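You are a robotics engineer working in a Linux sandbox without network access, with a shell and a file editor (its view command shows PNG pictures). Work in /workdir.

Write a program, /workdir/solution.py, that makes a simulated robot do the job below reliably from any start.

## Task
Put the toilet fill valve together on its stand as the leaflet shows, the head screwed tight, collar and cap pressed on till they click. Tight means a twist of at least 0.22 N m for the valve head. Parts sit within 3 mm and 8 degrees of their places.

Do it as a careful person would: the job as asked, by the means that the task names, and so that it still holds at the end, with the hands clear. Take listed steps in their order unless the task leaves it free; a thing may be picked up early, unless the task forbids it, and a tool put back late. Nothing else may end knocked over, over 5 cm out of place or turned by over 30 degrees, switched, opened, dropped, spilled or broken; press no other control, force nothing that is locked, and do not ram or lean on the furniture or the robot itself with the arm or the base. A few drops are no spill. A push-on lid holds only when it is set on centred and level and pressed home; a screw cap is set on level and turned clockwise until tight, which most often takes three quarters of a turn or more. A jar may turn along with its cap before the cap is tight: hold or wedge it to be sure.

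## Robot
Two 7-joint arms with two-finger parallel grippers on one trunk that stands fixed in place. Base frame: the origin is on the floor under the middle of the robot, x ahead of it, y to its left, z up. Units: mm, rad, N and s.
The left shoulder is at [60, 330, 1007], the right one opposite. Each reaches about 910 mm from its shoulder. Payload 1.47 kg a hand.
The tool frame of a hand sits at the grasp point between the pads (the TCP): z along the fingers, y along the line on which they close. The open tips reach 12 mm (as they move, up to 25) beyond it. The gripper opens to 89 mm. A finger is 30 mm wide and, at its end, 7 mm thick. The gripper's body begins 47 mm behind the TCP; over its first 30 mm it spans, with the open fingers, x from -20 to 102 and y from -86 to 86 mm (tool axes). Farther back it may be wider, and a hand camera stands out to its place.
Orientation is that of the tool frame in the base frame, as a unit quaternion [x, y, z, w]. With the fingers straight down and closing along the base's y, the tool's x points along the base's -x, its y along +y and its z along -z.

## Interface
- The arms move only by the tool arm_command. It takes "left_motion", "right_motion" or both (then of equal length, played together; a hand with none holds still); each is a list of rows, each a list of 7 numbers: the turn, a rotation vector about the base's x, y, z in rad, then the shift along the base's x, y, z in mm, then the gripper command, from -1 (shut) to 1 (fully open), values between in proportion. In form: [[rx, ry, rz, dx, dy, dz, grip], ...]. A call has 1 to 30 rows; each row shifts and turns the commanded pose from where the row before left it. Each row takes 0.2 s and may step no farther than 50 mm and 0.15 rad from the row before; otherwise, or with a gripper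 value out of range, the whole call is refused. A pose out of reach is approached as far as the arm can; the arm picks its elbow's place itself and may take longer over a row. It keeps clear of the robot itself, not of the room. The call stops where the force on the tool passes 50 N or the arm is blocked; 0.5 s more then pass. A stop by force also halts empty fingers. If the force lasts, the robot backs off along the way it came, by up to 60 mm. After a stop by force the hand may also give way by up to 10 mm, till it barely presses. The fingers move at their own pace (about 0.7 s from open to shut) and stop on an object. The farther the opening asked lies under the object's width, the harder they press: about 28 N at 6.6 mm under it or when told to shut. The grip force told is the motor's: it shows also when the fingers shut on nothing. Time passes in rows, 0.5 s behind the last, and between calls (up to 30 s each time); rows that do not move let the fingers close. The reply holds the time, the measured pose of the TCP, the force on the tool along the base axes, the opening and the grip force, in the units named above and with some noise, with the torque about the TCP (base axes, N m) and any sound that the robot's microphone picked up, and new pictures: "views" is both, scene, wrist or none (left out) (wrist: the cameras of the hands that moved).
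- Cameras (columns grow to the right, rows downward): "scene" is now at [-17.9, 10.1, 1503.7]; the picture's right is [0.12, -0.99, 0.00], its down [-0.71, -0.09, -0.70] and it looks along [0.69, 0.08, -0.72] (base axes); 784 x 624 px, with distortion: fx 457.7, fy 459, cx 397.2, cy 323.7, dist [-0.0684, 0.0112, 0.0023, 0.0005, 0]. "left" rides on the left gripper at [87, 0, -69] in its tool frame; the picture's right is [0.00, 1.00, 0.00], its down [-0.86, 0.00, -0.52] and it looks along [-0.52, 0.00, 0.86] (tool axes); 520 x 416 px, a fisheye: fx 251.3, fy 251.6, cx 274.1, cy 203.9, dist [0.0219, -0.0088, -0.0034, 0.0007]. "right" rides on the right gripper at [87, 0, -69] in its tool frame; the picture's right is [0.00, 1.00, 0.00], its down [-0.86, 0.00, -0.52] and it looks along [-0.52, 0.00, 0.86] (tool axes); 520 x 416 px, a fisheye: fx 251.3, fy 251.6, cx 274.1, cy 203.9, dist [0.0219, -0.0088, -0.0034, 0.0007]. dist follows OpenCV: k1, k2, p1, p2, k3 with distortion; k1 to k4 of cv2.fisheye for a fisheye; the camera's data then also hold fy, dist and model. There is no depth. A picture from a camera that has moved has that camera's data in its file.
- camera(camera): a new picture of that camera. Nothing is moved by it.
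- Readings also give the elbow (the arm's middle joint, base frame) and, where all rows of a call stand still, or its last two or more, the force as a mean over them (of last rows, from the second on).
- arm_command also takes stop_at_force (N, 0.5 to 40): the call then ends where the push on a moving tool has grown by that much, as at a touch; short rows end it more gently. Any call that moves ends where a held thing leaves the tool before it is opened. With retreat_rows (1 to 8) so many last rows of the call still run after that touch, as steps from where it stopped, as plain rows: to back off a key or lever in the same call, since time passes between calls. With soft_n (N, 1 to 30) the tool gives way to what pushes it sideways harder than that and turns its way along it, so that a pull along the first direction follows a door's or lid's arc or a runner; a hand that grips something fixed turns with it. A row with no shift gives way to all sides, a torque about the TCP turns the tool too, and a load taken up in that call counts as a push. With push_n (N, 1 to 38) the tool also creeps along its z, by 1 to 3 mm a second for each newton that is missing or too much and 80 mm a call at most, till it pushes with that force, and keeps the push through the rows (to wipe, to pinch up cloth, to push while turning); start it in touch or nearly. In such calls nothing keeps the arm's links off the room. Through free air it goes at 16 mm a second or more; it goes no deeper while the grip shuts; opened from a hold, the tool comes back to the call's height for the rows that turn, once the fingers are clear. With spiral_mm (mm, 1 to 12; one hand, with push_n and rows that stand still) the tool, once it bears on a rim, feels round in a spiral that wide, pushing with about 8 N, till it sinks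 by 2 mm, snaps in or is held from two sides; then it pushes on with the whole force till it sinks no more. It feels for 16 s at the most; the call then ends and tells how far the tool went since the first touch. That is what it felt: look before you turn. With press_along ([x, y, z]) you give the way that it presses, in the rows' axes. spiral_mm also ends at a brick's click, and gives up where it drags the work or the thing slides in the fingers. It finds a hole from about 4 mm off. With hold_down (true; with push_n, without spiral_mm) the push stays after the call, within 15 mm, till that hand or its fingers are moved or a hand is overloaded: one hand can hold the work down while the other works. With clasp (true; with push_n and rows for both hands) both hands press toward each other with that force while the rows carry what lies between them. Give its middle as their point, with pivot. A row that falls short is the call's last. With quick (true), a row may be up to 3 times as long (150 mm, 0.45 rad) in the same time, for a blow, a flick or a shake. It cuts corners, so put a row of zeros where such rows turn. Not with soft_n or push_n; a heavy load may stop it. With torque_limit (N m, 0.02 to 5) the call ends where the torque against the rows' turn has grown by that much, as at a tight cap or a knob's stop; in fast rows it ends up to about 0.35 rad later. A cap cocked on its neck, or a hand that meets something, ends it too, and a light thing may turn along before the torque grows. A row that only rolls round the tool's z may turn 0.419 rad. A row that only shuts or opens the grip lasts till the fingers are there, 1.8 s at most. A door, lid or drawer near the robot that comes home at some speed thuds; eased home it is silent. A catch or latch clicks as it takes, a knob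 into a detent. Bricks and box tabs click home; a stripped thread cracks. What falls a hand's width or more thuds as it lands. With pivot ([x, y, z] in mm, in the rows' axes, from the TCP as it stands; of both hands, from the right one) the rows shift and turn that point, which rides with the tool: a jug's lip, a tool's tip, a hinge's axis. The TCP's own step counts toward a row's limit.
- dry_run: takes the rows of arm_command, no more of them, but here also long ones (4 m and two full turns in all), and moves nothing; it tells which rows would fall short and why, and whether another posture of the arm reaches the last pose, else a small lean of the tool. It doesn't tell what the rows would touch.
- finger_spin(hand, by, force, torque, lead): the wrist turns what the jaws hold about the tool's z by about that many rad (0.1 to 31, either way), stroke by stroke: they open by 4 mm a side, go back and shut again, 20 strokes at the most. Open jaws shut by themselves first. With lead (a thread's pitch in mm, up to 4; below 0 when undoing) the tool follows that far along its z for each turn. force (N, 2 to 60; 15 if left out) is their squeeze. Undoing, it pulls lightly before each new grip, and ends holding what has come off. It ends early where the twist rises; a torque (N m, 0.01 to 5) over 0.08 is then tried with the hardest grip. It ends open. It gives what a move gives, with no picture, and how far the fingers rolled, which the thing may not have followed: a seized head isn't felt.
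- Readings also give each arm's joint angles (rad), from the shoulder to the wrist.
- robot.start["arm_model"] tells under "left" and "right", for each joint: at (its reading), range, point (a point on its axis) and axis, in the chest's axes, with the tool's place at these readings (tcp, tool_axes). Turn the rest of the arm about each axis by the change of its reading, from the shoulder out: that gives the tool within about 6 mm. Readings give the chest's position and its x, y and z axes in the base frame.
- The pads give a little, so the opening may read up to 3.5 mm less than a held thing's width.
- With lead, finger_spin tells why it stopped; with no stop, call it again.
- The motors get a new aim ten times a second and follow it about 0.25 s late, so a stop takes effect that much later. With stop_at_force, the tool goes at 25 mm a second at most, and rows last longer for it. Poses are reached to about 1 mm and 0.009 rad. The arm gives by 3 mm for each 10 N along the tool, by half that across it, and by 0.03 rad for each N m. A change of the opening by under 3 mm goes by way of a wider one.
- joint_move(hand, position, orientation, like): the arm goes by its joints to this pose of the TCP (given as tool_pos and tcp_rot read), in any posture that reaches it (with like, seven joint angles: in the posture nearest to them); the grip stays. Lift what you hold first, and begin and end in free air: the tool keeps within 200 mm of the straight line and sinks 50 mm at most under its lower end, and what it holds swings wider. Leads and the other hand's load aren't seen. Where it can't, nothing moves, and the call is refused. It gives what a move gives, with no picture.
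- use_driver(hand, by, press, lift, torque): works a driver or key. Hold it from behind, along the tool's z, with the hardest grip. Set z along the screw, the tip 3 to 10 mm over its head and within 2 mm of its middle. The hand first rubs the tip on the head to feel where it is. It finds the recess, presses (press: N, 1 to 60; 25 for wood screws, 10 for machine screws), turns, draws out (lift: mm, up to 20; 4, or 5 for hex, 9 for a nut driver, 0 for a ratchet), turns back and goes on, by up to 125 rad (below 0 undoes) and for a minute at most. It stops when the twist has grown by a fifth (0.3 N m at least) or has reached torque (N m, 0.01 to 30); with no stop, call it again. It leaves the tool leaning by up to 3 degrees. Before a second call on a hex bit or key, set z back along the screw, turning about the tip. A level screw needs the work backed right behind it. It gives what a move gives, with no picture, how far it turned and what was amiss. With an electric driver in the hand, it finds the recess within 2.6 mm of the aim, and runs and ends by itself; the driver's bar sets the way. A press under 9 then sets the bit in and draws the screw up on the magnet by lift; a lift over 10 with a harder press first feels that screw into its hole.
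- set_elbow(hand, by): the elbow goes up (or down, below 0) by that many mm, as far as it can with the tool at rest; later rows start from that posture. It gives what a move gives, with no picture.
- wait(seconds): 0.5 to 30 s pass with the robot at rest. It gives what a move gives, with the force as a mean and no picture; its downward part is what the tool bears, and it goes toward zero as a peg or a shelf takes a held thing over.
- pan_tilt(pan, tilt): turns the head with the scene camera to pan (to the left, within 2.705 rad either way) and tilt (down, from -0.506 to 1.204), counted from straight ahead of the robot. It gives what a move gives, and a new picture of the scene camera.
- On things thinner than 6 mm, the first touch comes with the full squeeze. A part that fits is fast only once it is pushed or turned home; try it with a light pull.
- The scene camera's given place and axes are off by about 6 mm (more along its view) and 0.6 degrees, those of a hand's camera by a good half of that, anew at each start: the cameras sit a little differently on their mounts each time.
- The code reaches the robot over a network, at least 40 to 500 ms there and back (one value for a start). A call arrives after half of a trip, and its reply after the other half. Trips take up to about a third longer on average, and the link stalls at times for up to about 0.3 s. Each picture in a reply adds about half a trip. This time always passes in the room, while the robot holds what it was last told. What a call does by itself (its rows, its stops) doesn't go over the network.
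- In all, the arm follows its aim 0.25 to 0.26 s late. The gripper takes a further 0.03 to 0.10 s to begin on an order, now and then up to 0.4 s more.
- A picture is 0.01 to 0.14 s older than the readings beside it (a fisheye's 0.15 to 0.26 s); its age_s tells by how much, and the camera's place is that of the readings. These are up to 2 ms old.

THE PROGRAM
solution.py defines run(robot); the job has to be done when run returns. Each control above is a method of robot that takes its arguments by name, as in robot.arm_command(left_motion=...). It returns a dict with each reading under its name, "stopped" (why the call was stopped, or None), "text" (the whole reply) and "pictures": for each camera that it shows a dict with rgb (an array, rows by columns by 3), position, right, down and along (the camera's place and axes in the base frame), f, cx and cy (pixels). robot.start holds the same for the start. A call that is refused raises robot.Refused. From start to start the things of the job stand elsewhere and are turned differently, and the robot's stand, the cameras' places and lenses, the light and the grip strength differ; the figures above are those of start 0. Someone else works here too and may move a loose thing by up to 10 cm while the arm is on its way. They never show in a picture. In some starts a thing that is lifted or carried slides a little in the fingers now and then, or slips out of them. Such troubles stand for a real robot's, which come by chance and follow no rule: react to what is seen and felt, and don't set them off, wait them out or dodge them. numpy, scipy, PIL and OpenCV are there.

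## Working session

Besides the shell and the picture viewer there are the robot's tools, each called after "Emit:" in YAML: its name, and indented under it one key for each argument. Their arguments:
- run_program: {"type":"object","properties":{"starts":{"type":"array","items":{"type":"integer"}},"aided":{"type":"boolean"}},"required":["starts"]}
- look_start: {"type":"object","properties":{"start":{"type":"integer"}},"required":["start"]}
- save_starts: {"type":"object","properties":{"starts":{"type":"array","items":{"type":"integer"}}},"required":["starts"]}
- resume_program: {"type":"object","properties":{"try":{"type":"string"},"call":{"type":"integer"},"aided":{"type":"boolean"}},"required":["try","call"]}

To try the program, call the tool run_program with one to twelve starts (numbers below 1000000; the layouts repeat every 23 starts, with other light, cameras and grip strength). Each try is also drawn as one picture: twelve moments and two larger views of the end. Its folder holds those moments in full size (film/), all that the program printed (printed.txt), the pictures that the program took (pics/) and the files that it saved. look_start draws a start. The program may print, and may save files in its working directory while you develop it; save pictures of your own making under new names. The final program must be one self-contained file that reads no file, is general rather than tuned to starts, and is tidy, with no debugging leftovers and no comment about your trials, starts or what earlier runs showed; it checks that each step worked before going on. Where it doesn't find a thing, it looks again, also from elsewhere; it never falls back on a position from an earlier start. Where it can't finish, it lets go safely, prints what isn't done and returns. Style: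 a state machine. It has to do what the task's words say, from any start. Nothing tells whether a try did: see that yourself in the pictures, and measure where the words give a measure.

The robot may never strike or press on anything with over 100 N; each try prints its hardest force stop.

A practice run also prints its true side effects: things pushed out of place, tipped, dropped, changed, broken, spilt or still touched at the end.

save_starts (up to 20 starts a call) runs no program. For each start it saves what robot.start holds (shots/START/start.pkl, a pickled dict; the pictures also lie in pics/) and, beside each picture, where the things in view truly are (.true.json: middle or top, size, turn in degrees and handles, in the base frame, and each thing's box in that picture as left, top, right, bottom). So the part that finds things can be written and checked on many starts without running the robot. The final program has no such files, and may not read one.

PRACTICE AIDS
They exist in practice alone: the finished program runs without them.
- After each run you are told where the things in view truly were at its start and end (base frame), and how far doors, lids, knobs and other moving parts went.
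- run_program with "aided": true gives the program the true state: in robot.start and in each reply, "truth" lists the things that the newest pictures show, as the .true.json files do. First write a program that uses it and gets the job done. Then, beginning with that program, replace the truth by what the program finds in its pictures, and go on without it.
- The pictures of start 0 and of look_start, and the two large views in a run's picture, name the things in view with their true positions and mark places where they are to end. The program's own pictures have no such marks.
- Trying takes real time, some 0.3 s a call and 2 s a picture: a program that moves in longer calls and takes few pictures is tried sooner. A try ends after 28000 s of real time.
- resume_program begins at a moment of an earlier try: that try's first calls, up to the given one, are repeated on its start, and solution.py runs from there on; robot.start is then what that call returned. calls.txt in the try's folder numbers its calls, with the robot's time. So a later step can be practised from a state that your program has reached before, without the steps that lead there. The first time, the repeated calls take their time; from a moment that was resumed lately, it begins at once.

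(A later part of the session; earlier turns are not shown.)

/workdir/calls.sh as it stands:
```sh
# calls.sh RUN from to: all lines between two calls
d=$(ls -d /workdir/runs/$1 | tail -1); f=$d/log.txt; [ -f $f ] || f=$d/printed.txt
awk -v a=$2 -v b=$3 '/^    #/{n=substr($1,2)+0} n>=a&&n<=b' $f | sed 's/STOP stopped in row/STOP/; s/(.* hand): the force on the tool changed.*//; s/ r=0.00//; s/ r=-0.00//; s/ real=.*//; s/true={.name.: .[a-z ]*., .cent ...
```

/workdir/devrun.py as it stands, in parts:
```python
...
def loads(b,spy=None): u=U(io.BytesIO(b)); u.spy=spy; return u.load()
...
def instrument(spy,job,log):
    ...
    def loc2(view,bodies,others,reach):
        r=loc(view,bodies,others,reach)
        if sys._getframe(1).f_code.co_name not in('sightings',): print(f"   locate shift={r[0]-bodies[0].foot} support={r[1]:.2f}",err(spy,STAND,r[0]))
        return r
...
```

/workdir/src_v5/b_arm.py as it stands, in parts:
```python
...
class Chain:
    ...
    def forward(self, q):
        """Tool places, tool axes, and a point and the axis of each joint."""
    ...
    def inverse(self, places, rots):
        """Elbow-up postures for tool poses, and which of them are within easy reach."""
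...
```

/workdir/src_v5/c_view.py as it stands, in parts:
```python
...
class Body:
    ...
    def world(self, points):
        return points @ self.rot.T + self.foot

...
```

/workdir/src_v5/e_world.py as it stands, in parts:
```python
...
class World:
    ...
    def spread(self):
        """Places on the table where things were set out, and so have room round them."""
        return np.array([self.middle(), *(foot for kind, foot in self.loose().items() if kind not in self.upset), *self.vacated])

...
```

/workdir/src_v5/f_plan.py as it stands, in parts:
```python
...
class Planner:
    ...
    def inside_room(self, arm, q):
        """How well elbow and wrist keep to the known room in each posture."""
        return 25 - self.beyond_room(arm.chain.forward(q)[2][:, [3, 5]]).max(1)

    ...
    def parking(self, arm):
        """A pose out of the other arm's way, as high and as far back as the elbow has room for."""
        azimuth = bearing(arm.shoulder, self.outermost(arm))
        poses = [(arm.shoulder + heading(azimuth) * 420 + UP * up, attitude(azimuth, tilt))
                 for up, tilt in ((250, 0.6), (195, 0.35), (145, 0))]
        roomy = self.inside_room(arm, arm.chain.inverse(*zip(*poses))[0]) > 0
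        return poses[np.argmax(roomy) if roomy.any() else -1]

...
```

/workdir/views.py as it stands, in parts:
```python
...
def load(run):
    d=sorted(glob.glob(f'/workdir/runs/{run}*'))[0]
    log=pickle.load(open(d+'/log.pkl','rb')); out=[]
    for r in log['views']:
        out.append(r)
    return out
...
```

```bash
cd /workdir; export OMP_NUM_THREADS=1; ls shots | tr '\n' ' '; cat > t.py <<'E'
import pickle,glob,numpy as np
from valve import *
np.set_printoptions(precision=2,suppress=True,linewidth=220)
for d in sorted(glob.glob('shots/*'),key=lambda s:int(s.split('/')[1])):
    s=pickle.load(open(d+'/start.pkl','rb')); n=int(d.split('/')[1])
    print(n,n%23,'pan',s['head pan, tilt'][0],*[f"{a[0]} {np.array(s[a+'_joint angles'])} e={np.array(s[a+'_elbow']).round()} p={np.array(s[a+'_tool_pos']).round()}" for a in('left','right')])
E
python3 t.py; head -12 runs/037_start57/log.txt | cut -c1-300; cat runs/037_start57/printed.txt | head -30 | cut -c1-400
```

```text
0 1 10 11 12 13 14 15 16 17 18 19 2 20 21 22 3 4 5 6 7 8 9 0 0 pan 0.12 l [ 0.56 -0.18 -0.09  2.11 -0.02  1.22 -2.67] e=[  60.  338. 1305.] p=[ 440.  143. 1011.] r [ 0.82 -0.36 -0.19  2.06 -0.07  1.44 -2.49] e=[  32. -376. 1299.] p=[ 372. -123. 1083.]
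1 1 pan 0.042 l [ 0.9  -0.32 -0.24  2.07 -0.08  1.39 -2.46] e=[  42.  370. 1302.] p=[ 376.  108. 1069.] r [ 0.94 -0.63 -0.52  2.17 -0.3   1.54 -2.63] e=[  -1. -459. 1269.] p=[ 377. -268. 1086.]
2 2 pan 0.126 l [ 1.34 -0.43 -0.82  2.2  -0.33  1.27 -2.47] e=[  78.  426. 1288.] p=[ 425.  183. 1009.] r [ 0.58 -0.36 -0.22  2.25 -0.08  1.25 -2.74] e=[  21. -370. 1298.] p=[ 413. -208. 1018.]
3 3 pan -0.258 l [-0.92 -0.28  0.26  2.06  0.07  1.35  2.46] e=[  52.  296. 1304.] p=[ 387.  561. 1058.] r [ 0.68 -0.59 -0.36  2.2  -0.2   1.5  -2.75] e=[ -24. -418. 1278.] p=[ 373. -274. 1082.]
4 4 pan 0.162 l [ 0.67 -0.33 -0.26  2.05 -0.08  1.42 -2.7 ] e=[  27.  371. 1296.] p=[ 420.  195. 1077.] r [ 0.5  -0.38 -0.15  2.1  -0.06  1.42 -2.77] e=[  13. -365. 1297.] p=[ 410. -214. 1076.]
5 5 pan 0.091 l [ 0.91 -0.14 -0.38  2.   -0.05  1.27 -2.6 ] e=[  80.  334. 1301.] p=[ 447.  120. 1031.] r [ 0.67 -0.41 -0.43  2.22 -0.17  1.3  -2.82] e=[  17. -391. 1297.] p=[ 426. -272. 1030.]
6 6 pan -0.066 l [ 0.89 -0.3  -0.23  1.95 -0.07  1.49 -2.46] e=[  44.  367. 1302.] p=[ 377.  105. 1103.] r [ 1.42 -0.49 -0.87  2.19 -0.38  1.31 -2.43] e=[  85. -444. 1282.] p=[ 424. -186. 1014.]
7 7 pan 0.127 l [ 1.18 -0.45 -0.68  2.15 -0.28  1.36 -2.53] e=[  55.  426. 1290.] p=[ 417.  200. 1044.] r [ 0.93 -0.16 -0.42  2.09 -0.07  1.2  -2.6 ] e=[  78. -345. 1305.] p=[ 444. -131. 1005.]
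8 8 pan 0.124 l [ 0.91 -0.14 -0.38  2.   -0.05  1.27 -2.6 ] e=[  82.  339. 1305.] p=[ 447.  120. 1031.] r [ 0.35 -0.45 -0.07  2.18 -0.03  1.41 -2.85] e=[ -14. -360. 1295.] p=[ 396. -240. 1069.]
9 9 pan 0.101 l [ 0.59 -0.25 -0.15  1.98 -0.04  1.4  -2.69] e=[  45.  345. 1302.] p=[ 432.  165. 1075.] r [ 0.61 -0.34 -0.22  2.04 -0.07  1.44 -2.72] e=[  25. -368. 1300.] p=[ 418. -199. 1084.]
10 10 pan -0.017 l [ 0.61 -0.16 -0.14  2.1  -0.02  1.2  -2.65] e=[  67.  333. 1305.] p=[ 442.  136. 1008.] r [ 0.53 -0.47 -0.02  2.13 -0.01  1.49 -2.63] e=[ -14. -376. 1292.] p=[ 354. -166. 1093.]
11 11 pan 0.044 l [ 0.93 -0.17 -0.41  1.95 -0.07  1.35 -2.6 ] e=[  74.  342. 1306.] p=[ 445.  128. 1056.] r [ 1.49 -0.42 -0.88  2.04 -0.33  1.39 -2.43] e=[  91. -421. 1289.] p=[ 433. -164. 1052.]
12 12 pan -0.361 l [ 0.47 -0.12  0.03  1.99  0.    1.27 -2.64] e=[  74.  322. 1304.] p=[ 448.  117. 1030.] r [ 1.32 -0.71 -0.72  2.08 -0.45  1.63 -2.43] e=[  51. -494. 1258.] p=[ 389. -251. 1098.]
13 13 pan -0.002 l [ 0.67 -0.26 -0.02  1.97 -0.01  1.43 -2.49] e=[  41.  344. 1307.] p=[ 382.   88. 1086.] r [ 1.16 -0.61 -0.66  2.18 -0.36  1.48 -2.52] e=[  35. -466. 1270.] p=[ 395. -241. 1064.]
14 14 pan -0.586 l [ 0.49  0.27  0.32  1.56 -0.09  1.32 -2.32] e=[ 159.  258. 1276.] p=[ 460.  -51. 1019.] r [-1.34 -0.64  0.07  2.45  0.04  1.33  1.85] e=[  31. -198. 1270.] p=[ 153. -609. 1021.]
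15 15 pan -0.003 l [ 1.09 -0.56 -0.43  2.12 -0.22  1.54 -2.41] e=[  25.  444. 1280.] p=[ 351.  174. 1099.] r [ 0.94 -0.32 -0.27  2.06 -0.09  1.39 -2.44] e=[  46. -373. 1299.] p=[ 377. -104. 1068.]
16 16 pan 0.115 l [ 1.06 -0.37 -0.38  2.01 -0.13  1.48 -2.42] e=[  47.  391. 1298.] p=[ 372.  120. 1096.] r [ 1.38 -0.61 -0.81  2.16 -0.43  1.45 -2.42] e=[  68. -471. 1268.] p=[ 410. -215. 1049.]
17 17 pan 0.012 l [ 0.74 -0.21 -0.26  1.97 -0.05  1.38 -2.65] e=[  64.  348. 1305.] p=[ 438.  148. 1068.] r [ 1.44 -0.41 -0.9   2.18 -0.34  1.25 -2.44] e=[  91. -423. 1290.] p=[ 431. -169. 1003.]
18 18 pan -0.045 l [ 0.64 -0.24 -0.2   2.15 -0.05  1.23 -2.68] e=[  51.  349. 1304.] p=[ 433.  163. 1015.] r [ 0.62 -0.34 -0.22  2.09 -0.07  1.38 -2.72] e=[  25. -367. 1300.] p=[ 419. -197. 1065.]
19 19 pan -0.545 l [ 0.66  0.03  0.17  1.74 -0.01  1.37 -2.31] e=[ 101.  286. 1297.] p=[ 390.  -30. 1060.] r [-1.22 -0.42  0.62  2.07  0.24  1.42  2.46] e=[  60. -244. 1295.] p=[ 404. -497. 1068.]
20 20 pan -0.093 l [ 1.07 -0.47 -0.4   2.05 -0.18  1.53 -2.42] e=[  33.  418. 1290.] p=[ 361.  152. 1105.] r [ 1.11 -0.54 -0.44  2.1  -0.22  1.54 -2.4 ] e=[  31. -437. 1283.] p=[ 354. -167. 1100.]
21 21 pan -0.079 l [ 0.48 -0.02  0.09  1.92  0.    1.24 -2.57] e=[  97.  306. 1304.] p=[ 456.   76. 1017.] r [ 1.13 -0.67 -0.72  2.19 -0.42  1.49 -2.58] e=[  27. -480. 1261.] p=[ 401. -282. 1058.]
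22 22 pan -0.145 l [ 0.87 -0.27 -0.2   1.94 -0.05  1.48 -2.46] e=[  49.  361. 1302.] p=[ 380.   94. 1100.] r [ 0.35 -0.43 -0.06  2.22 -0.02  1.35 -2.84] e=[  -8. -355. 1294.] p=[ 400. -233. 1050.]
== begin [cone washer] call 0 t=0 real=0 cpu=0
   locate shift=[13.83 -1.21  0.  ] support=0.69 err=[1.8 2.8 0.5] tilt=0
   locate shift=[ 4.66 14.37  0.  ] support=0.12 err=[  7.6 -46.6   0.5] tilt=0
   locate shift=[2.72 8.36 0.  ] support=0.51 err=[200.7 134.9   0.5] tilt=0
   locate shift=[4.61 0.93 0.  ] support=0.80 err=[-13.6 353.7   0.5] tilt=0
   locate shift=[ 5.2  -0.57  0.  ] support=0.55 err=[ 402.  -372.8    0.5] tilt=0
   locate shift=[-0.2  -4.25  0.  ] support=0.44 err=[ 256.6 -364.     0.5] tilt=0
   locate shift=[ 5.06 -3.71  0.  ] support=0.48 err=[ 234.4 -515.9    0.5] tilt=0
   locate shift=[-1.81  0.51  0.  ] support=0.88 err=[-60.  253.3   0.5] tilt=0
   locate shift=[-3.63 -0.15  0.  ] support=0.39 err=[118.2 107.6   0.5] tilt=0
   locate shift=[-8.16 -6.29  0.  ] support=0.39 err=[591.1 514.    0.5] tilt=0
   locate shift=[-5.5   5.57  0.  ] support=0.28 err=[ 301.3 -464.1    0.5] tilt=0
{'Setback: the left arm was stopped: stopped (right hand): the': 1, 'Setback: the stand is out of reach.': 34, 'Setback: the right arm was stopped: stopped (right hand): th': 1, 'Not done: cone washer, lock collar, float cup, inlet filter,': 1}
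```

```bash
cd /workdir; grep -n '^== \|Setback' runs/037_start55/log.txt | sed 's/ real=.*//' | tail -90 | head -50
```

```text
718:== recover [valve cap] call 372 t=643
723:== review [valve cap] call 376 t=650
734:== inspect [valve cap] call 382 t=658
741:== choose [valve cap] call 384 t=660
742:== search [valve cap] call 384 t=660
772:== choose [valve cap] call 401 t=707
774:== approach [valve cap] call 401 t=707
782:== grasp [valve cap] call 407 t=721
793:== set_down [valve cap] call 417 t=743
799:Setback: the left arm was stopped: out of reach.
800:== recover [valve cap] call 422 t=751
803:== put_aside [valve cap] call 424 t=753
804:== set_down [valve cap] call 424 t=753
805:Setback: no free way for the left arm.
806:== recover [valve cap] call 424 t=753
809:== put_aside [valve cap] call 426 t=755
810:== set_down [valve cap] call 426 t=755
811:Setback: no free way for the left arm.
812:== recover [valve cap] call 426 t=755
815:== put_aside [valve cap] call 428 t=758
816:== set_down [valve cap] call 428 t=758
817:Setback: no free way for the left arm.
818:== recover [valve cap] call 428 t=758
821:== put_aside [valve cap] call 430 t=760
822:== set_down [valve cap] call 430 t=760
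823:Setback: no free way for the left arm.
824:== recover [valve cap] call 430 t=760
827:== put_aside [valve cap] call 432 t=762
828:== set_down [valve cap] call 432 t=762
829:Setback: no free way for the left arm.
830:== recover [valve cap] call 432 t=762
833:== put_aside [valve cap] call 434 t=764
834:== set_down [valve cap] call 434 t=764
835:Setback: no free way for the left arm.
836:== recover [valve cap] call 434 t=764
839:== put_aside [valve cap] call 436 t=766
840:== set_down [valve cap] call 436 t=766
841:Setback: no free way for the left arm.
842:== recover [valve cap] call 436 t=766
845:== put_aside [valve cap] call 438 t=769
846:== set_down [valve cap] call 438 t=769
847:Setback: no free way for the left arm.
848:== recover [valve cap] call 438 t=769
851:== put_aside [valve cap] call 440 t=771
852:== set_down [valve cap] call 440 t=771
853:Setback: no free way for the left arm.
854:== recover [valve cap] call 440 t=771
857:== put_aside [valve cap] call 442 t=773
858:== set_down [valve cap] call 442 t=773
859:Setback: no free way for the left arm.
```

```bash
cd /workdir; sed -i "s/not in('sightings',)/not in('sightings','upright_sightings')/" devrun.py; sh calls.sh 037_start55 340 424 230 | grep -v locate; grep -v locate runs/037_start57/log.txt | head -12 | cut -c1-400
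```

```text
 #340 593 l w d=[0 0 0] p=[624.9, 16.0, 980.8] F=[-0.3, -0.01, 0.01] Tz=0.0 w=12.1 
 fit_held shift=[-0.64 -0.9 -0.11] lean=0.3 support=0.47 err=[-0.7 -0.8 0.4] tilt=0
== insert [valve seal] call 341 t=593
 #342 596 l a d=[86.1 51.7 0. ] r=0.12 p=[710.4, 68.9, 980.3] F=[0.9, 1.7, 0.0] Tz=0.01 w=12.1 
 #343 597 l a d=[ -0.2 -0.5 -15.8] p=[710.4, 67.8, 964.4] F=[-0.4, 0.2, 0.1] Tz=0.01 w=12.1 5 
 #344 598 l a d=[-0.2 0.4 0.1] p=[709.2, 68.2, 964.6] F=[-0.2, -0.4, 0.3] Tz=-0.02 w=12.1 
 #345 599 l a d=[ 0.7 0.1 -0.1] p=[710.3, 67.9, 964.8] F=[-0.3, 0.2, 0.1] Tz=-0.04 w=12.1 
 #346 601 l a d=[ 0. 0. -9.] p=[709.8, 67.7, 959.6] F=[-0.3, -0.6, 0.6] Tz=-0.01 w=12.1 4 STOP 6 
 #347 602 l a d=[ 1.2 -0.1 -4. ] p=[710.2, 67.5, 956.5] F=[-2.5, -1.5, 0.0] Tz=-0.01 w=12.1 
 #348 603 l a d=[-0.8 -0.1 0. ] p=[710.3, 67.4, 956.5] F=[-2.7, -0.7, 0.7] Tz=0.01 w=12.1 
== lower [valve seal] call 348 t=603
 #349 605 l a d=[ 0. 0. -8.5] p=[710.2, 67.4, 956.5] F=[-1.3, -1.9, 0.5] Tz=0.01 w=12.1 4 STOP 4 
== release [valve seal] call 349 t=605
 #350 606 l a d=[0. 0. 0.] p=[710.3, 67.4, 956.5] F=[-1.89, -0.95, 0.54] Tz=-0.01 w=12.1 
 #351 607 l a d=[0. 0. 0.] p=[710.6, 68.3, 956.2] F=[-0.29, -0.04, 0.21] Tz=0.05 w=26.0 
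 #352 608 l a d=[ 0. 0. 33.8] p=[710.0, 68.3, 990.3] F=[-0.9, 0.5, 0.1] Tz=0.01 w=26.0 
 #353 610 l a d=[-93. 37.7 -10. ] p=[617.0, 105.5, 980.2] F=[0.3, -0.7, 0.9] Tz=0.0 w=26.0 
== inspect [valve seal] call 353 t=610
 #354 611 l w d=[0 0 0] p=[617.4, 105.6, 980.2] F=[-0.18, -0.37, 0.25] Tz=0.02 w=26.0 
 height_on_stand valve seal 180.74804353298387 stand err=[ 0.3 0.5 -0.4] tilt=0 true=[716.0, 65.0, 928.0] tilt 0
== next_part [valve seal] call 355 t=611
== choose [valve cap] call 355 t=611
 plan valve cap left tilt=0.85 az=-0.73->-0.38 cost=0.1+0.1 spot=None
== approach [valve cap] call 355 t=611
 #356 613 l a d=[ 0. 0. 28.8] p=[617.3, 105.8, 1008.8] F=[0.0, -0.9, -0.9] Tz=-0.05 w=26.0 
 #357 616 l j d=[0 0 0] p=[634.6, -180.8, 1009.2] F=[0.2, 1.0, -0.2] Tz=0.0 w=26.0 [0.719, 0.562, 0.009, 1.557, -0.017, 0.171, 0.014]
 #358 620 l a d=[ 0. 0. -70.] p=[634.1, -181.2, 939.6] F=[0.0, 0.2, -0.2] Tz=0.02 w=26.0 6 
 #359 621 l a d=[0. 0. 0.] p=[633.9, -181.4, 939.8] F=[-0.36, 0.02, 0.01] Tz=0.04 w=88.6 
 #360 622 l w d=[0 0 0] p=[633.9, -181.4, 939.8] F=[-0.02, 0.11, 0.07] Tz=0.0 w=88.6 
 observe stand:1.5/1 cap*:2.0/1 holder:2.0/1
 plan valve cap left tilt=0.85 az=-0.73->-0.38 cost=-0.7+0.1 spot=None
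== grasp [valve cap] call 361 t=622
 #362 624 l a d=[-5.4 0.3 0. ] p=[628.6, -181.7, 939.8] F=[-0.5, 0.2, 0.0] Tz=0.0 w=88.6 
 #363 626 l a d=[0. 0. 0.] p=[628.8, -181.6, 939.7] F=[-0.02, 0.03, -0.37] Tz=-0.03 w=62.0 
 #364 632 l a d=[ 0. 0. -127.6] p=[628.8, -181.7, 811.2] F=[-0.2, 0.4, 0.5] Tz=-0.01 w=62.0 5 
 #365 633 l w d=[0 0 0] p=[628.9, -181.7, 811.6] F=[-0.05, -0.14, 0.13] Tz=0.01 w=62.0 
 observe cap*:2.0/1
 #367 634 l a d=[ 0.1 -0.5 0. ] p=[628.9, -181.7, 811.6] F=[-0.4, 0.6, -0.1] Tz=0.01 w=62.0 
 #368 637 l a d=[ 0. 0. -37.] p=[629.4, -182.2, 774.8] F=[-0.4, 0.6, 1.0] Tz=0.02 w=62.0 4 
 #369 638 l a d=[-0.5 0. -0.9] p=[627.9, -181.7, 773.6] F=[0.0, 0.2, -0.6] Tz=-0.01 w=62.0 
 #370 640 l a d=[0. 0. 0.] p=[628.3, -182.0, 773.7] F=[-0.14, 0.02, 0.13] Tz=0.0 w=47.6 
 #371 641 l a d=[ 0. 0. 50.] p=[628.3, -182.0, 824.5] F=[1.0, -0.4, 0.0] Tz=-0.01 w=47.6 
== offer [valve cap] call 371 t=641
 #372 643 l a d=[ 0. 0. 35.5] p=[628.7, -181.8, 859.9] F=[-0.4, -0.2, 0.2] Tz=0.03 w=0.2 STOP 3 (left hand): the held thing left the tool; the comman 
Setback: the left arm was stopped: stopped in row 3 (left hand): the held thing left the tool; the commanded pose is now the measured one.
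== recover [valve cap] call 372 t=643
 #373 644 l w d=[0 0 0] p=[628.7, -181.8, 859.8] F=[0.02, 0.01, -0.04] Tz=0.03 w=0.2 
 #374 645 l a d=[0. 0. 0.] p=[628.7, -181.8, 859.9] F=[-0.16, 0.4, -0.09] Tz=0.0 w=0.2 
 #375 647 l a d=[0. 0. 0.] p=[628.7, -181.8, 859.8] F=[0.14, 0.06, -0.03] Tz=-0.01 w=61.2 
 #376 650 l a d=[ 0. 0. 119.3] p=[628.9, -182.4, 979.2] F=[-0.6, 0.8, -0.2] Tz=0.01 w=61.2 
== review [valve cap] call 376 t=650
 #377 652 l a d=[ 0. 0. 30.] p=[627.7, -181.0, 1008.0] F=[-0.1, -1.0, -0.8] Tz=0.02 w=61.2 
 #378 653 l j d=[0 0 0] p=[612.9, 107.1, 1009.7] F=[0.0, 0.6, 0.5] Tz=0.02 w=61.2 [0.412, 0.112, -0.035, 2.433, -0.019, -0.506, 0.019]
 #379 655 l a d=[ 0. 0. -32.2] p=[612.4, 107.1, 977.5] F=[0.2, -0.1, -0.1] Tz=0.04 w=61.2 6 
 #380 657 l a d=[0. 0. 0.] p=[613.4, 106.9, 977.4] F=[-0.14, -0.12, -0.05] Tz=0.01 w=89.0 
 #381 658 l w d=[0 0 0] p=[613.4, 106.8, 977.5] F=[-0.07, -0.21, -0.04] Tz=0.0 w=89.0 
 [truth] moved valve cap [632.0, -186.0, 754.0] -> [554.0, -275.0, 754.0] tilt 180
 observe stand*:1.5/0
== inspect [valve cap] call 382 t=658
 #383 660 l w d=[0 0 0] p=[613.4, 106.8, 977.4] F=[-0.29, -0.24, 0.01] Tz=0.0 w=89.0 
 height_on_stand valve cap None stand err=[ 0. 0.4 -0.4] tilt=0 true=[554.0, -275.0, 754.0] tilt 180
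 observe stand*:1.5/0 cap*:0.3/17 holder:2.0/1
== choose [valve cap] call 384 t=660
== search [valve cap] call 384 t=660
 #385 669 l j d=[0 0 0] p=[472.7, 253.3, 1257.7] F=[0.4, 0.2, -0.8] Tz=0.03 w=89.0 [0.176, -0.548, 0.005, 1.953, 0.007, 1.133, -0.002]
 observe stand:1.5/0 cap:0.7/17 holder:2.0/1
 #387 675 l a d=[0. 0. 0.] p=[473.0, 253.1, 1257.5] F=[-0.47, -0.15, 0.25] Tz=-0.05 w=89.0 
 #388 677 l j d=[0 0 0] p=[532.4, 242.5, 1009.4] F=[-0.6, 0.1, -0.3] Tz=-0.01 w=89.0 [0.178, -0.365, 0.009, 2.669, 0.016, 0.042, -0.01]
 #389 678 l w d=[0 0 0] p=[532.4, 242.4, 1009.6] F=[0.21, -0.27, 0.07] Tz=0.0 w=89.0 
 observe stand*:1.5/1 cap*:1.2/26 holder*:2.0/1
 #391 686 l j d=[0 0 0] p=[603.7, 110.6, 1009.5] F=[-0.8, 0.2, 0.3] Tz=0.0 w=89.0 [0.312, -0.007, 0.073, 2.316, 0.019, 0.031, -0.017]
 #392 687 l w d=[0 0 0] p=[603.8, 110.9, 1009.2] F=[0.24, -0.08, -0.14] Tz=0.0 w=89.0 
 observe stand*:1.5/1 cap*:1.2/12 holder*:2.0/3
 #394 694 r a d=[0. 0. 0.] p=[468.2, -229.9, 1202.2] F=[0.17, -0.07, -0.22] Tz=0.02 w=88.7 
 #395 696 l j d=[0 0 0] p=[472.7, 253.1, 1258.6] F=[-0.9, -0.8, 0.3] Tz=0.0 w=89.0 [0.202, -0.546, -0.01, 1.95, -0.01, 1.136, 0.007]
 #396 699 r j d=[0 0 0] p=[602.3, -197.4, 1008.7] F=[0.5, -0.3, 0.8] Tz=-0.01 w=88.7 [0.258, -0.093, -0.017, 2.417, 0.005, 0.014, -0.007]
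 #397 700 r w d=[0 0 0] p=[602.2, -197.0, 1009.5] F=[0.1, 0.25, 0.11] Tz=-0.03 w=88.7 
 observe stand*:2.0/1 cap*:1.8/3 holder*:2.0/4
 #399 706 r j d=[0 0 0] p=[591.0, -10.3, 1009.1] F=[0.1, 0.6, -0.1] Tz=-0.03 w=88.7 [0.531, 0.098, 0.01, 2.19, -0.009, 0.056, 0.007]
 #400 707 r w d=[0 0 0] p=[591.0, -10.7, 1009.1] F=[0.12, 0.02, -0.33] Tz=0.0 w=88.7 
 observe stand*:2.0/1 cap:1.8/3 holder*:2.0/1
== choose [valve cap] call 401 t=707
 plan valve cap left tilt=1.1 az=-0.89->-0.39 cost=0.0+0.0 spot=None
== approach [valve cap] call 401 t=707
 #402 714 r j d=[0 0 0] p=[467.0, -231.1, 1203.0] F=[-0.7, -0.4, 0.6] Tz=0.01 w=88.7 [0.237, -0.417, 0.0, 1.887, 0.003, 1.318, -0.005]
 #403 717 l j d=[0 0 0] p=[515.4, -263.3, 938.4] F=[-0.2, 0.2, -0.1] Tz=0.03 w=89.0 [0.962, 0.667, -0.035, 1.815, 0.072, -0.442, -0.023]
 #404 719 l a d=[29.6 -5.1 0. ] p=[545.3, -268.5, 939.8] F=[0.5, -0.2, -0.4] Tz=-0.01 w=89.0 6 
 #405 720 l a d=[0. 0. 0.] p=[545.2, -268.3, 939.7] F=[-0.02, 0.1, -0.1] Tz=0.0 w=89.0 
 #406 721 l w d=[0 0 0] p=[545.3, -268.3, 939.7] F=[-0.17, -0.1, 0.15] Tz=-0.01 w=89.0 
 observe stand:2.0/1 cap*:2.0/1 holder:2.0/1
 plan valve cap left tilt=1.1 az=-0.89->-2.87 cost=-0.8+1.0 spot=[ 565.68 -165.09 739.08]
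== grasp [valve cap] call 407 t=721
 #408 725 l a d=[1.9 2.6 0. ] p=[547.5, -265.9, 939.7] F=[-0.1, -1.8, 0.1] Tz=-0.02 w=89.0 
 #409 726 l a d=[0. 0. 0.] p=[547.7, -265.4, 939.7] F=[-0.14, -0.34, 0.11] Tz=0.0 w=59.8 
 #410 732 l a d=[ 0. 0. -132.1] p=[547.4, -265.5, 806.9] F=[0.7, 0.8, 1.1] Tz=0.0 w=59.8 5 
 #411 734 l w d=[0 0 0] p=[547.5, -265.5, 807.2] F=[-0.14, 0.22, 0.24] Tz=0.0 w=59.8 
 observe cap*:2.0/0
 #413 736 l a d=[-0.1 -0.5 0. ] p=[547.5, -266.5, 807.2] F=[0.5, 0.9, -0.3] Tz=0.01 w=59.8 
 #414 738 l a d=[ 0. 0. -37.] p=[547.4, -266.5, 770.7] F=[-0.1, -1.1, -0.9] Tz=-0.03 w=59.8 4 
 #415 739 l a d=[ 0. 0.1 -1.2] p=[547.6, -265.4, 769.2] F=[1.3, 0.1, 0.3] Tz=0.0 w=59.8 
 #416 741 l a d=[0. 0. 0.] p=[547.6, -265.5, 769.3] F=[0.14, 0.08, 0.07] Tz=0.04 w=47.8 
 #417 743 l a d=[ 0. 0. 50.] p=[547.1, -265.4, 818.0] F=[0.2, 0.5, -0.4] Tz=0.02 w=47.8 
== set_down [valve cap] call 417 t=743
 #418 744 l a d=[ 0. 0. 40.4] p=[547.5, -265.4, 858.9] F=[0.3, 0.5, -0.4] Tz=0.01 w=47.8 
 #419 745 l a d=[-29.6 4.9 0. ] p=[518.4, -260.9, 859.5] F=[0.4, -0.1, -0.2] Tz=0.03 w=47.8 
 REFUSED joint_move it found no way there; nothing moved
 #421 748 l a d=[ 0. 0. 150.] p=[517.4, -261.1, 1009.8] F=[-0.5, 0.4, -0.1] Tz=0.01 w=47.8 
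 #422 751 l a d=[33.3 92.2 0. ] r=-1.42 p=[534.3, -216.4, 1008.9] F=[0.3, -0.1, 0.7] Tz=-0.02 w=47.8 
Setback: the left arm was stopped: out of reach.
== recover [valve cap] call 422 t=751
 #423 752 l w d=[0 0 0] p=[534.1, -216.5, 1009.2] F=[-0.1, 0.12, -0.09] Tz=-0.02 w=47.8 
 #424 753 l a d=[ 0. 0. 20.] p=[534.1, -216.5, 1009.1] F=[-1.0, 0.1, -0.4] Tz=-0.02 w=47.8 
== put_aside [valve cap] call 424 t=753
== set_down [valve cap] call 424 t=753
Setback: no free way for the left arm.
== recover [valve cap] call 424 t=753
== begin [cone washer] call 0 t=0 real=0 cpu=0
   observe stand:0.4/3 washer:0.3/8 collar:0.4/5 cup:0.5/5 filter:0.5/1 head:0.4/3 seal:0.5/5 cap:0.5/5 holder:0.6/2
    #1 5 l j d=[0 0 0] r=0.00 p=[479.7, 306.8, 1257.2] F=[0.6, 0.1, -0.1] Tz=0.02 w=88.7  [0.058, -0.545, -0.002, 1.95, 0.0, 1.136, 0.005]
    #2 7 r j d=[0 0 0] r=0.00 p=[562.3, -335.3, 1077.5] F=[-0.1, 1.1, -0.3] Tz=-0.03 w=88.8 STOP stopped (right hand): the arm was blocked; the commanded pose is now t [1.744, -0.679, -1.342, 1.721, -0.618, 1.463, -2.32]
Setback: the left arm was stopped: stopped (right hand): the arm was blocked; the commanded pose is now the measured one.
== recover [cone washer] call 2 t=7 real=8 cpu=2
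    #3 8 r w d=[0 0 0] r=0.00 p=[562.4, -335.2, 1077.1] F=[-0.15, 0.17, -0.34] Tz=0.01 w=88.8  
== review [cone washer] call 3 t=8 real=9 cpu=2
Setback: the stand is out of reach.
== recover [cone washer] call 3 t=8 real=9 cpu=2
    #4 9 r w d=[0 0 0] r=0.00 p=[562.4, -335.2, 1077.1] F=[0.09, 0.17, -0.19] Tz=-0.02 w=88.8  
== review [cone washer] call 4 t=9 real=11 cpu=2
```

View /workdir/runs/037_start55/film.png

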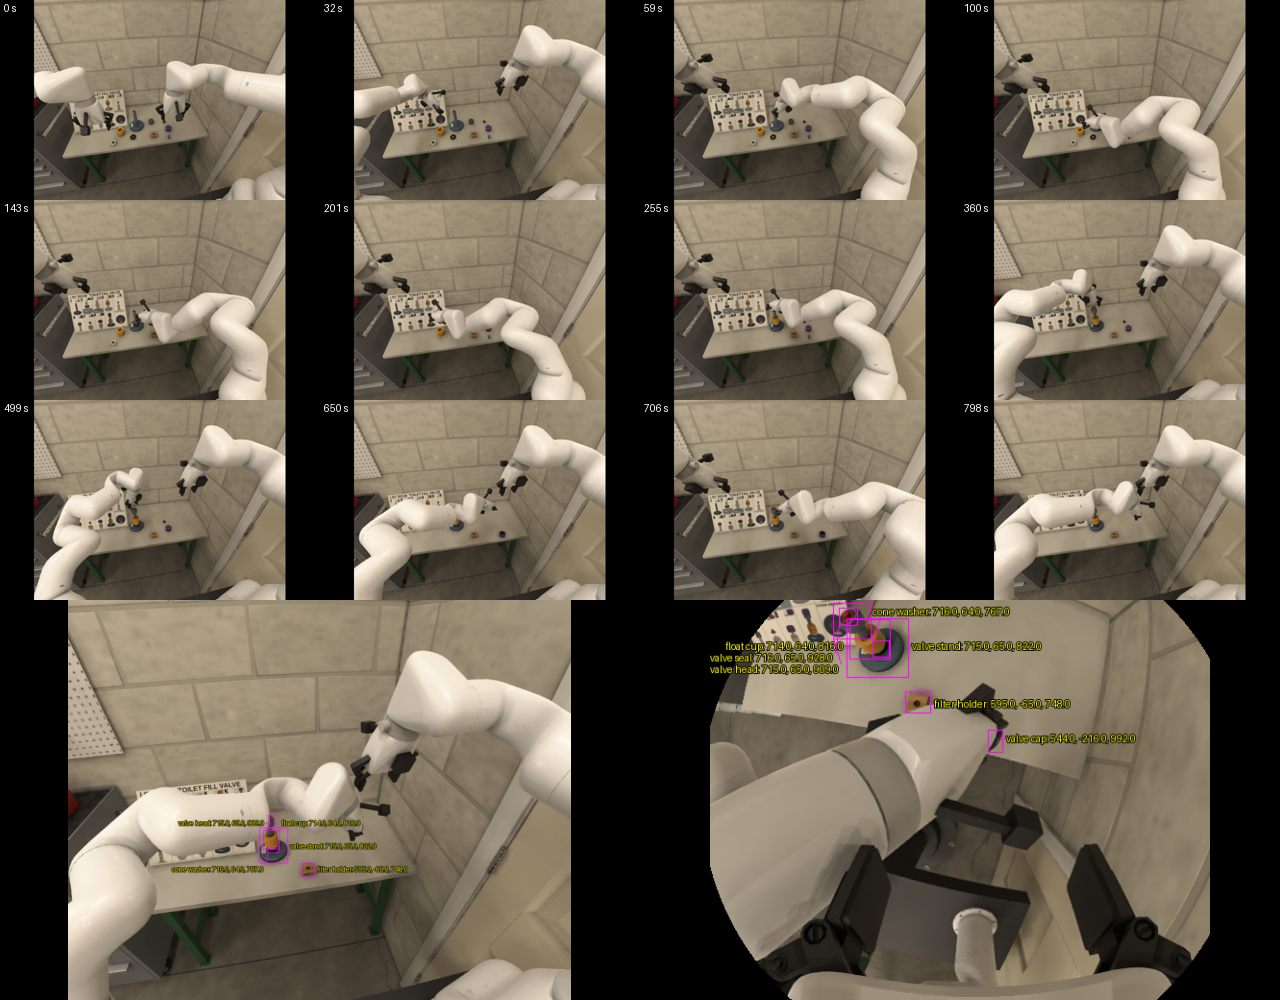

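```bash
cd /workdir; export OMP_NUM_THREADS=1; head -5 runs/037_start57/calls.txt | cut -c1-600; cat > t.py <<'E'
import pickle,numpy as np,devrun
from devrun import *
log=pickle.load(open('runs/037_start57/log.pkl','rb'))
name,blob=log['states'][2]; job=loads(blob)
for arm in job.arms:
    p,r=job.planner.parking(arm); q,e=arm.chain.inverse(p,r); print(arm.side,p,q,e,job.planner.inside_room(arm,q))
    print(arm.chain.low,arm.chain.high)
s=pickle.load(open('shots/11/start.pkl','rb'))
q0=np.array(s['right_joint angles']); path=np.linspace(q0,q[0],9); t,_,pts,_=arm.chain.forward(path)
print(np.c_[t,pts[:,3],pts[:,5]].round())
print(job.world.spread().round())
E
python3 t.py; grep -h ' j d=' runs/037_start*/log.txt | grep '#[12] ' | cut -c1-200
```

```text
1 5.2 s joint_move
2 6.9 s joint_move
3 8.2 s wait
4 9.4 s wait
5 10.7 s wait
left [ 479.49  307.33 1257.  ] [[ 0.05 -0.55  0.    1.95 -0.    1.14  0.  ]] [ True] [19.23]
[-3.05 -2.02 -3.05 -0.05 -3.05 -1.66 -3.05] [3.05 2.06 3.05 3.16 3.05 3.11 3.05]
right [ 479.9  -343.07 1257.  ] [[-0.03 -0.55  0.    1.95 -0.    1.14  0.  ]] [ True] [28.36]
[-3.05 -2.02 -3.05 -0.05 -3.05 -1.66 -3.05] [3.05 2.06 3.05 3.16 3.05 3.11 3.05]
[[ 433. -164. 1052.   93. -423. 1288.  375. -213. 1299.]
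 [ 447. -186. 1079.   71. -427. 1288.  370. -244. 1318.]
 [ 459. -209. 1106.   48. -426. 1289.  360. -272. 1337.]
 [ 467. -234. 1134.   26. -420. 1289.  347. -296. 1355.]
 [ 473. -258. 1162.    5. -409. 1288.  332. -314. 1371.]
 [ 477. -282. 1189.  -14. -394. 1288.  316. -327. 1386.]
 [ 479. -304. 1214.  -30. -375. 1287.  301. -335. 1399.]
 [ 479. -324. 1237.  -41. -352. 1286.  288. -338. 1410.]
 [ 480. -343. 1257.  -47. -327. 1285.  278. -337. 1418.]]
[[ 673.  -53.  740.]
 [ 673.  -53.  740.]
 [ 657.  298.  740.]
 [ 611.  197.  740.]
 [ 681.   84.  740.]
 [ 636. -193.  740.]
 [ 555.   -5.  740.]
 [ 775. -105.  740.]
 [ 738. -351.  740.]
 [ 608. -211.  740.]]
    #1 5 l j d=[0 0 0] r=0.00 p=[468.1, 229.5, 1202.1] F=[0.5, 0.6, 0.7] Tz=0.02 w=89.0  [0.241, -0.414, 0.0, 1.887, 0.002, 1.316, -0.003]
    #2 9 r j d=[0 0 0] r=0.00 p=[476.7, -278.6, 1257.0] F=[-0.1, -0.4, -0.3] Tz=0.01 w=88.8  [0.122, -0.541, 0.0, 1.944, 0.002, 1.143, -0.003]
    #1 5 l j d=[0 0 0] r=0.00 p=[473.5, 257.2, 1256.8] F=[0.0, -0.1, -0.1] Tz=-0.04 w=88.9  [0.176, -0.546, 0.002, 1.953, -0.005, 1.134, 0.005]
    #2 9 r j d=[0 0 0] r=0.00 p=[474.1, -262.4, 1257.5] F=[0.6, -0.9, -0.4] Tz=0.01 w=88.8  [0.162, -0.546, -0.002, 1.948, 0.002, 1.138, 0.003]
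    #1 5 l j d=[0 0 0] r=0.00 p=[473.9, 258.0, 1257.0] F=[0.4, 0.1, 0.0] Tz=0.01 w=88.7  [0.171, -0.543, 0.0, 1.948, 0.0, 1.14, -0.003]
    #2 9 r j d=[0 0 0] r=0.00 p=[467.8, -230.0, 1202.5] F=[0.5, 0.5, -0.1] Tz=-0.01 w=88.8  [0.253, -0.408, -0.009, 1.876, -0.005, 1.326, 0.005]
    #1 5 l j d=[0 0 0] r=0.00 p=[479.7, 306.8, 1257.2] F=[0.6, 0.1, -0.1] Tz=0.02 w=88.7  [0.058, -0.545, -0.002, 1.95, 0.0, 1.136, 0.005]
    #2 7 r j d=[0 0 0] r=0.00 p=[562.3, -335.3, 1077.5] F=[-0.1, 1.1, -0.3] Tz=-0.03 w=88.8 STOP stopped (right hand): the arm was blocked; the commanded pose is now t [1.744, -0.679, -1.342, 1.721, -
    #1 5 l j d=[0 0 0] r=0.00 p=[451.6, 177.0, 1152.5] F=[0.1, 0.0, 0.1] Tz=-0.02 w=88.7  [0.422, -0.155, -0.045, 1.676, -0.005, 1.623, 0.005]
    #2 9 r j d=[0 0 0] r=0.00 p=[477.2, -280.4, 1257.4] F=[0.1, -0.9, 1.0] Tz=0.03 w=88.7  [0.117, -0.545, 0.002, 1.948, -0.002, 1.138, 0.002]
    #1 5 l j d=[0 0 0] r=0.00 p=[356.5, 33.2, 1151.9] F=[-0.4, 0.1, -1.0] Tz=0.03 w=89.0  [0.747, -0.159, 0.035, 1.679, 0.005, 1.621, -0.003]
    #2 8 r j d=[0 0 0] r=0.00 p=[364.4, -620.1, 1256.9] F=[-0.2, 0.2, -0.1] Tz=-0.02 w=89.1  [-0.731, -0.546, -0.017, 1.951, -0.021, 1.133, 0.016]
    #1 5 l j d=[0 0 0] r=0.00 p=[479.5, 314.0, 1256.9] F=[-1.1, 0.3, -0.7] Tz=-0.01 w=88.6  [0.054, -0.545, -0.01, 1.95, -0.009, 1.138, 0.007]
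    #2 9 r j d=[0 0 0] r=0.00 p=[474.6, -262.7, 1257.2] F=[0.2, -0.7, -0.6] Tz=0.02 w=88.6  [0.182, -0.545, -0.014, 1.948, -0.009, 1.138, 0.005]
    #1 5 l j d=[0 0 0] r=0.00 p=[456.0, 190.5, 1202.2] F=[0.0, 0.3, 0.3] Tz=-0.03 w=88.8  [0.36, -0.408, -0.014, 1.876, -0.007, 1.328, 0.003]
    #2 9 r j d=[0 0 0] r=0.00 p=[462.8, -211.3, 1202.1] F=[0.1, 0.8, 0.6] Tz=-0.05 w=88.8  [0.281, -0.412, 0.005, 1.881, -0.002, 1.323, 0.003]
    #1 5 l j d=[0 0 0] r=0.00 p=[478.5, 294.1, 1256.9] F=[-0.2, -1.1, -0.2] Tz=0.03 w=88.7  [0.094, -0.545, -0.005, 1.948, -0.007, 1.14, 0.005]
    #2 8 r j d=[0 0 0] r=0.00 p=[464.5, -218.7, 1202.5] F=[0.0, 0.1, -0.1] Tz=0.01 w=88.8  [0.223, -0.415, 0.033, 1.885, 0.017, 1.318, -0.016]
    #1 5 l j d=[0 0 0] r=0.00 p=[381.6, 59.6, 1151.6] F=[0.9, -0.5, 0.3] Tz=-0.02 w=88.5  [0.646, -0.157, 0.051, 1.681, 0.003, 1.618, 0.0]
    #2 8 r j d=[0 0 0] r=0.00 p=[354.9, -629.3, 1257.0] F=[0.4, 0.7, -0.1] Tz=-0.02 w=88.8  [-0.78, -0.545, -0.01, 1.95, -0.003, 1.136, 0.002]
    #1 5 l j d=[0 0 0] r=0.00 p=[457.4, 194.8, 1202.4] F=[0.5, -0.2, 0.0] Tz=-0.01 w=88.6  [0.309, -0.414, 0.014, 1.885, 0.01, 1.318, -0.005]
    #2 9 r j d=[0 0 0] r=0.00 p=[480.0, -317.1, 1257.4] F=[0.5, 0.3, 0.3] Tz=0.03 w=88.8  [0.035, -0.545, -0.003, 1.948, -0.002, 1.136, 0.003]
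    #1 5 l j d=[0 0 0] r=0.00 p=[463.9, 215.1, 1202.0] F=[0.1, 0.7, 0.3] Tz=0.0 w=89.0  [0.26, -0.41, 0.012, 1.88, 0.005, 1.323, -0.003]
    #2 9 r j d=[0 0 0] r=0.00 p=[474.5, -263.7, 1257.1] F=[0.1, 0.6, -0.1] Tz=0.03 w=88.8  [0.141, -0.546, 0.01, 1.951, 0.012, 1.136, -0.01]
```

View /workdir/runs/037_start57/film.png

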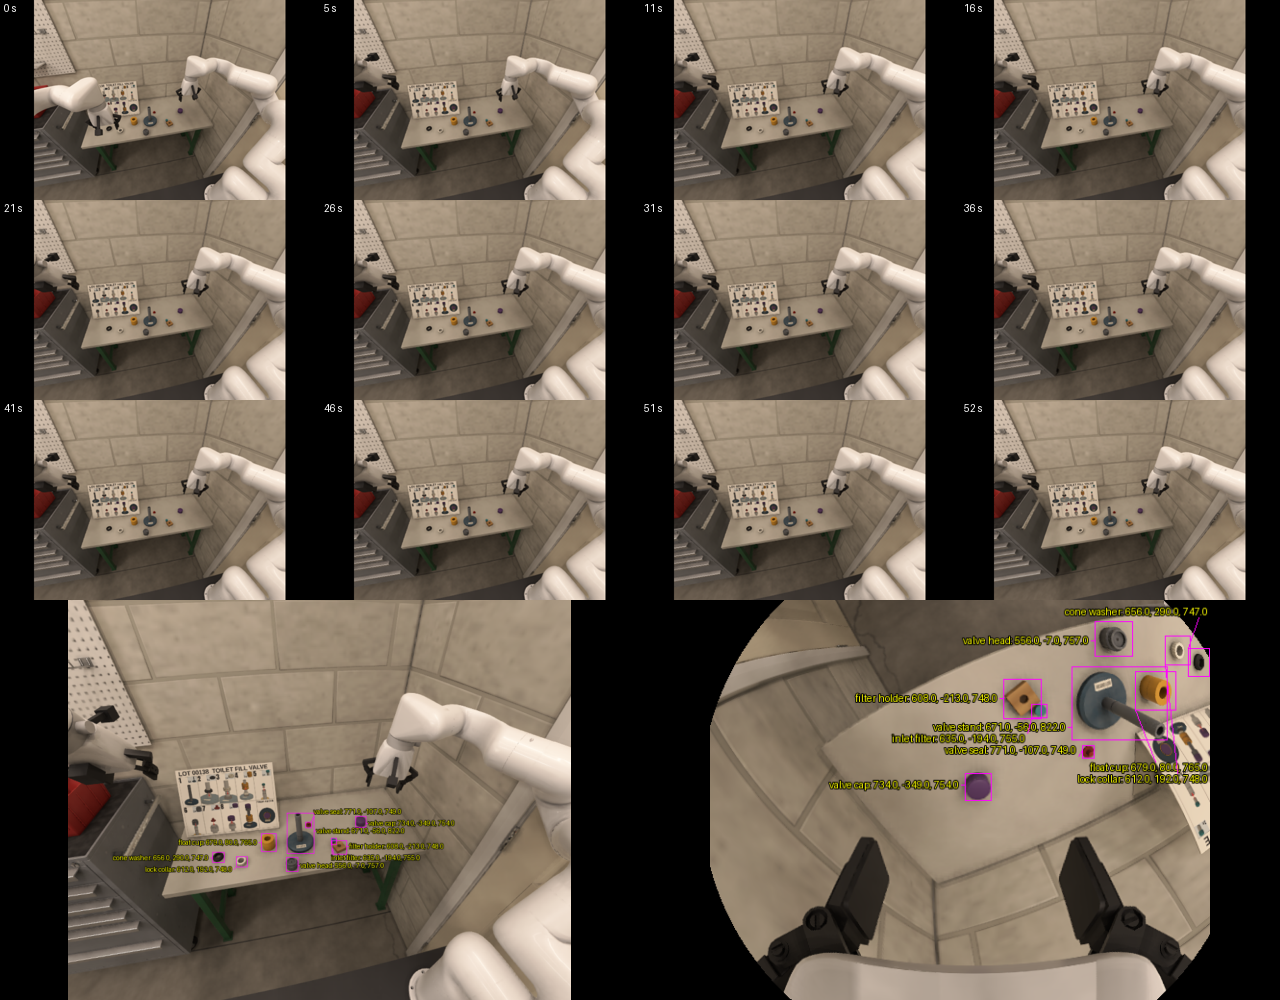

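Emit:
save_starts:
  starts: [57,69,70,71,72,73,74,75,76,77,78,79,80,81,82,83,84,85,86,87]

```text
shots/57: start.pkl, pics/000_scene.true.json, pics/000_right.true.json, pics/000_left.true.json
shots/69: start.pkl, pics/000_scene.true.json, pics/000_right.true.json, pics/000_left.true.json
shots/70: start.pkl, pics/000_scene.true.json, pics/000_right.true.json, pics/000_left.true.json
shots/71: start.pkl, pics/000_scene.true.json, pics/000_right.true.json, pics/000_left.true.json
shots/72: start.pkl, pics/000_scene.true.json, pics/000_right.true.json, pics/000_left.true.json
shots/73: start.pkl, pics/000_scene.true.json, pics/000_right.true.json, pics/000_left.true.json
shots/74: start.pkl, pics/000_scene.true.json, pics/000_right.true.json, pics/000_left.true.json
shots/75: start.pkl, pics/000_scene.true.json, pics/000_right.true.json, pics/000_left.true.json
shots/76: start.pkl, pics/000_scene.true.json, pics/000_right.true.json, pics/000_left.true.json
shots/77: start.pkl, pics/000_scene.true.json, pics/000_right.true.json, pics/000_left.true.json
shots/78: start.pkl, pics/000_scene.true.json, pics/000_right.true.json, pics/000_left.true.json
shots/79: start.pkl, pics/000_scene.true.json, pics/000_right.true.json, pics/000_left.true.json
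shots/80: start.pkl, pics/000_scene.true.json, pics/000_right.true.json, pics/000_left.true.json
shots/81: start.pkl, pics/000_scene.true.json, pics/000_right.true.json, pics/000_left.true.json
shots/82: start.pkl, pics/000_scene.true.json, pics/000_right.true.json, pics/000_left.true.json
shots/83: start.pkl, pics/000_scene.true.json, pics/000_right.true.json, pics/000_left.true.json
shots/84: start.pkl, pics/000_scene.true.json, pics/000_right.true.json, pics/000_left.true.json
shots/85: start.pkl, pics/000_scene.true.json, pics/000_right.true.json, pics/000_left.true.json
shots/86: start.pkl, pics/000_scene.true.json, pics/000_right.true.json, pics/000_left.true.json
shots/87: start.pkl, pics/000_scene.true.json, pics/000_right.true.json, pics/000_left.true.json
```

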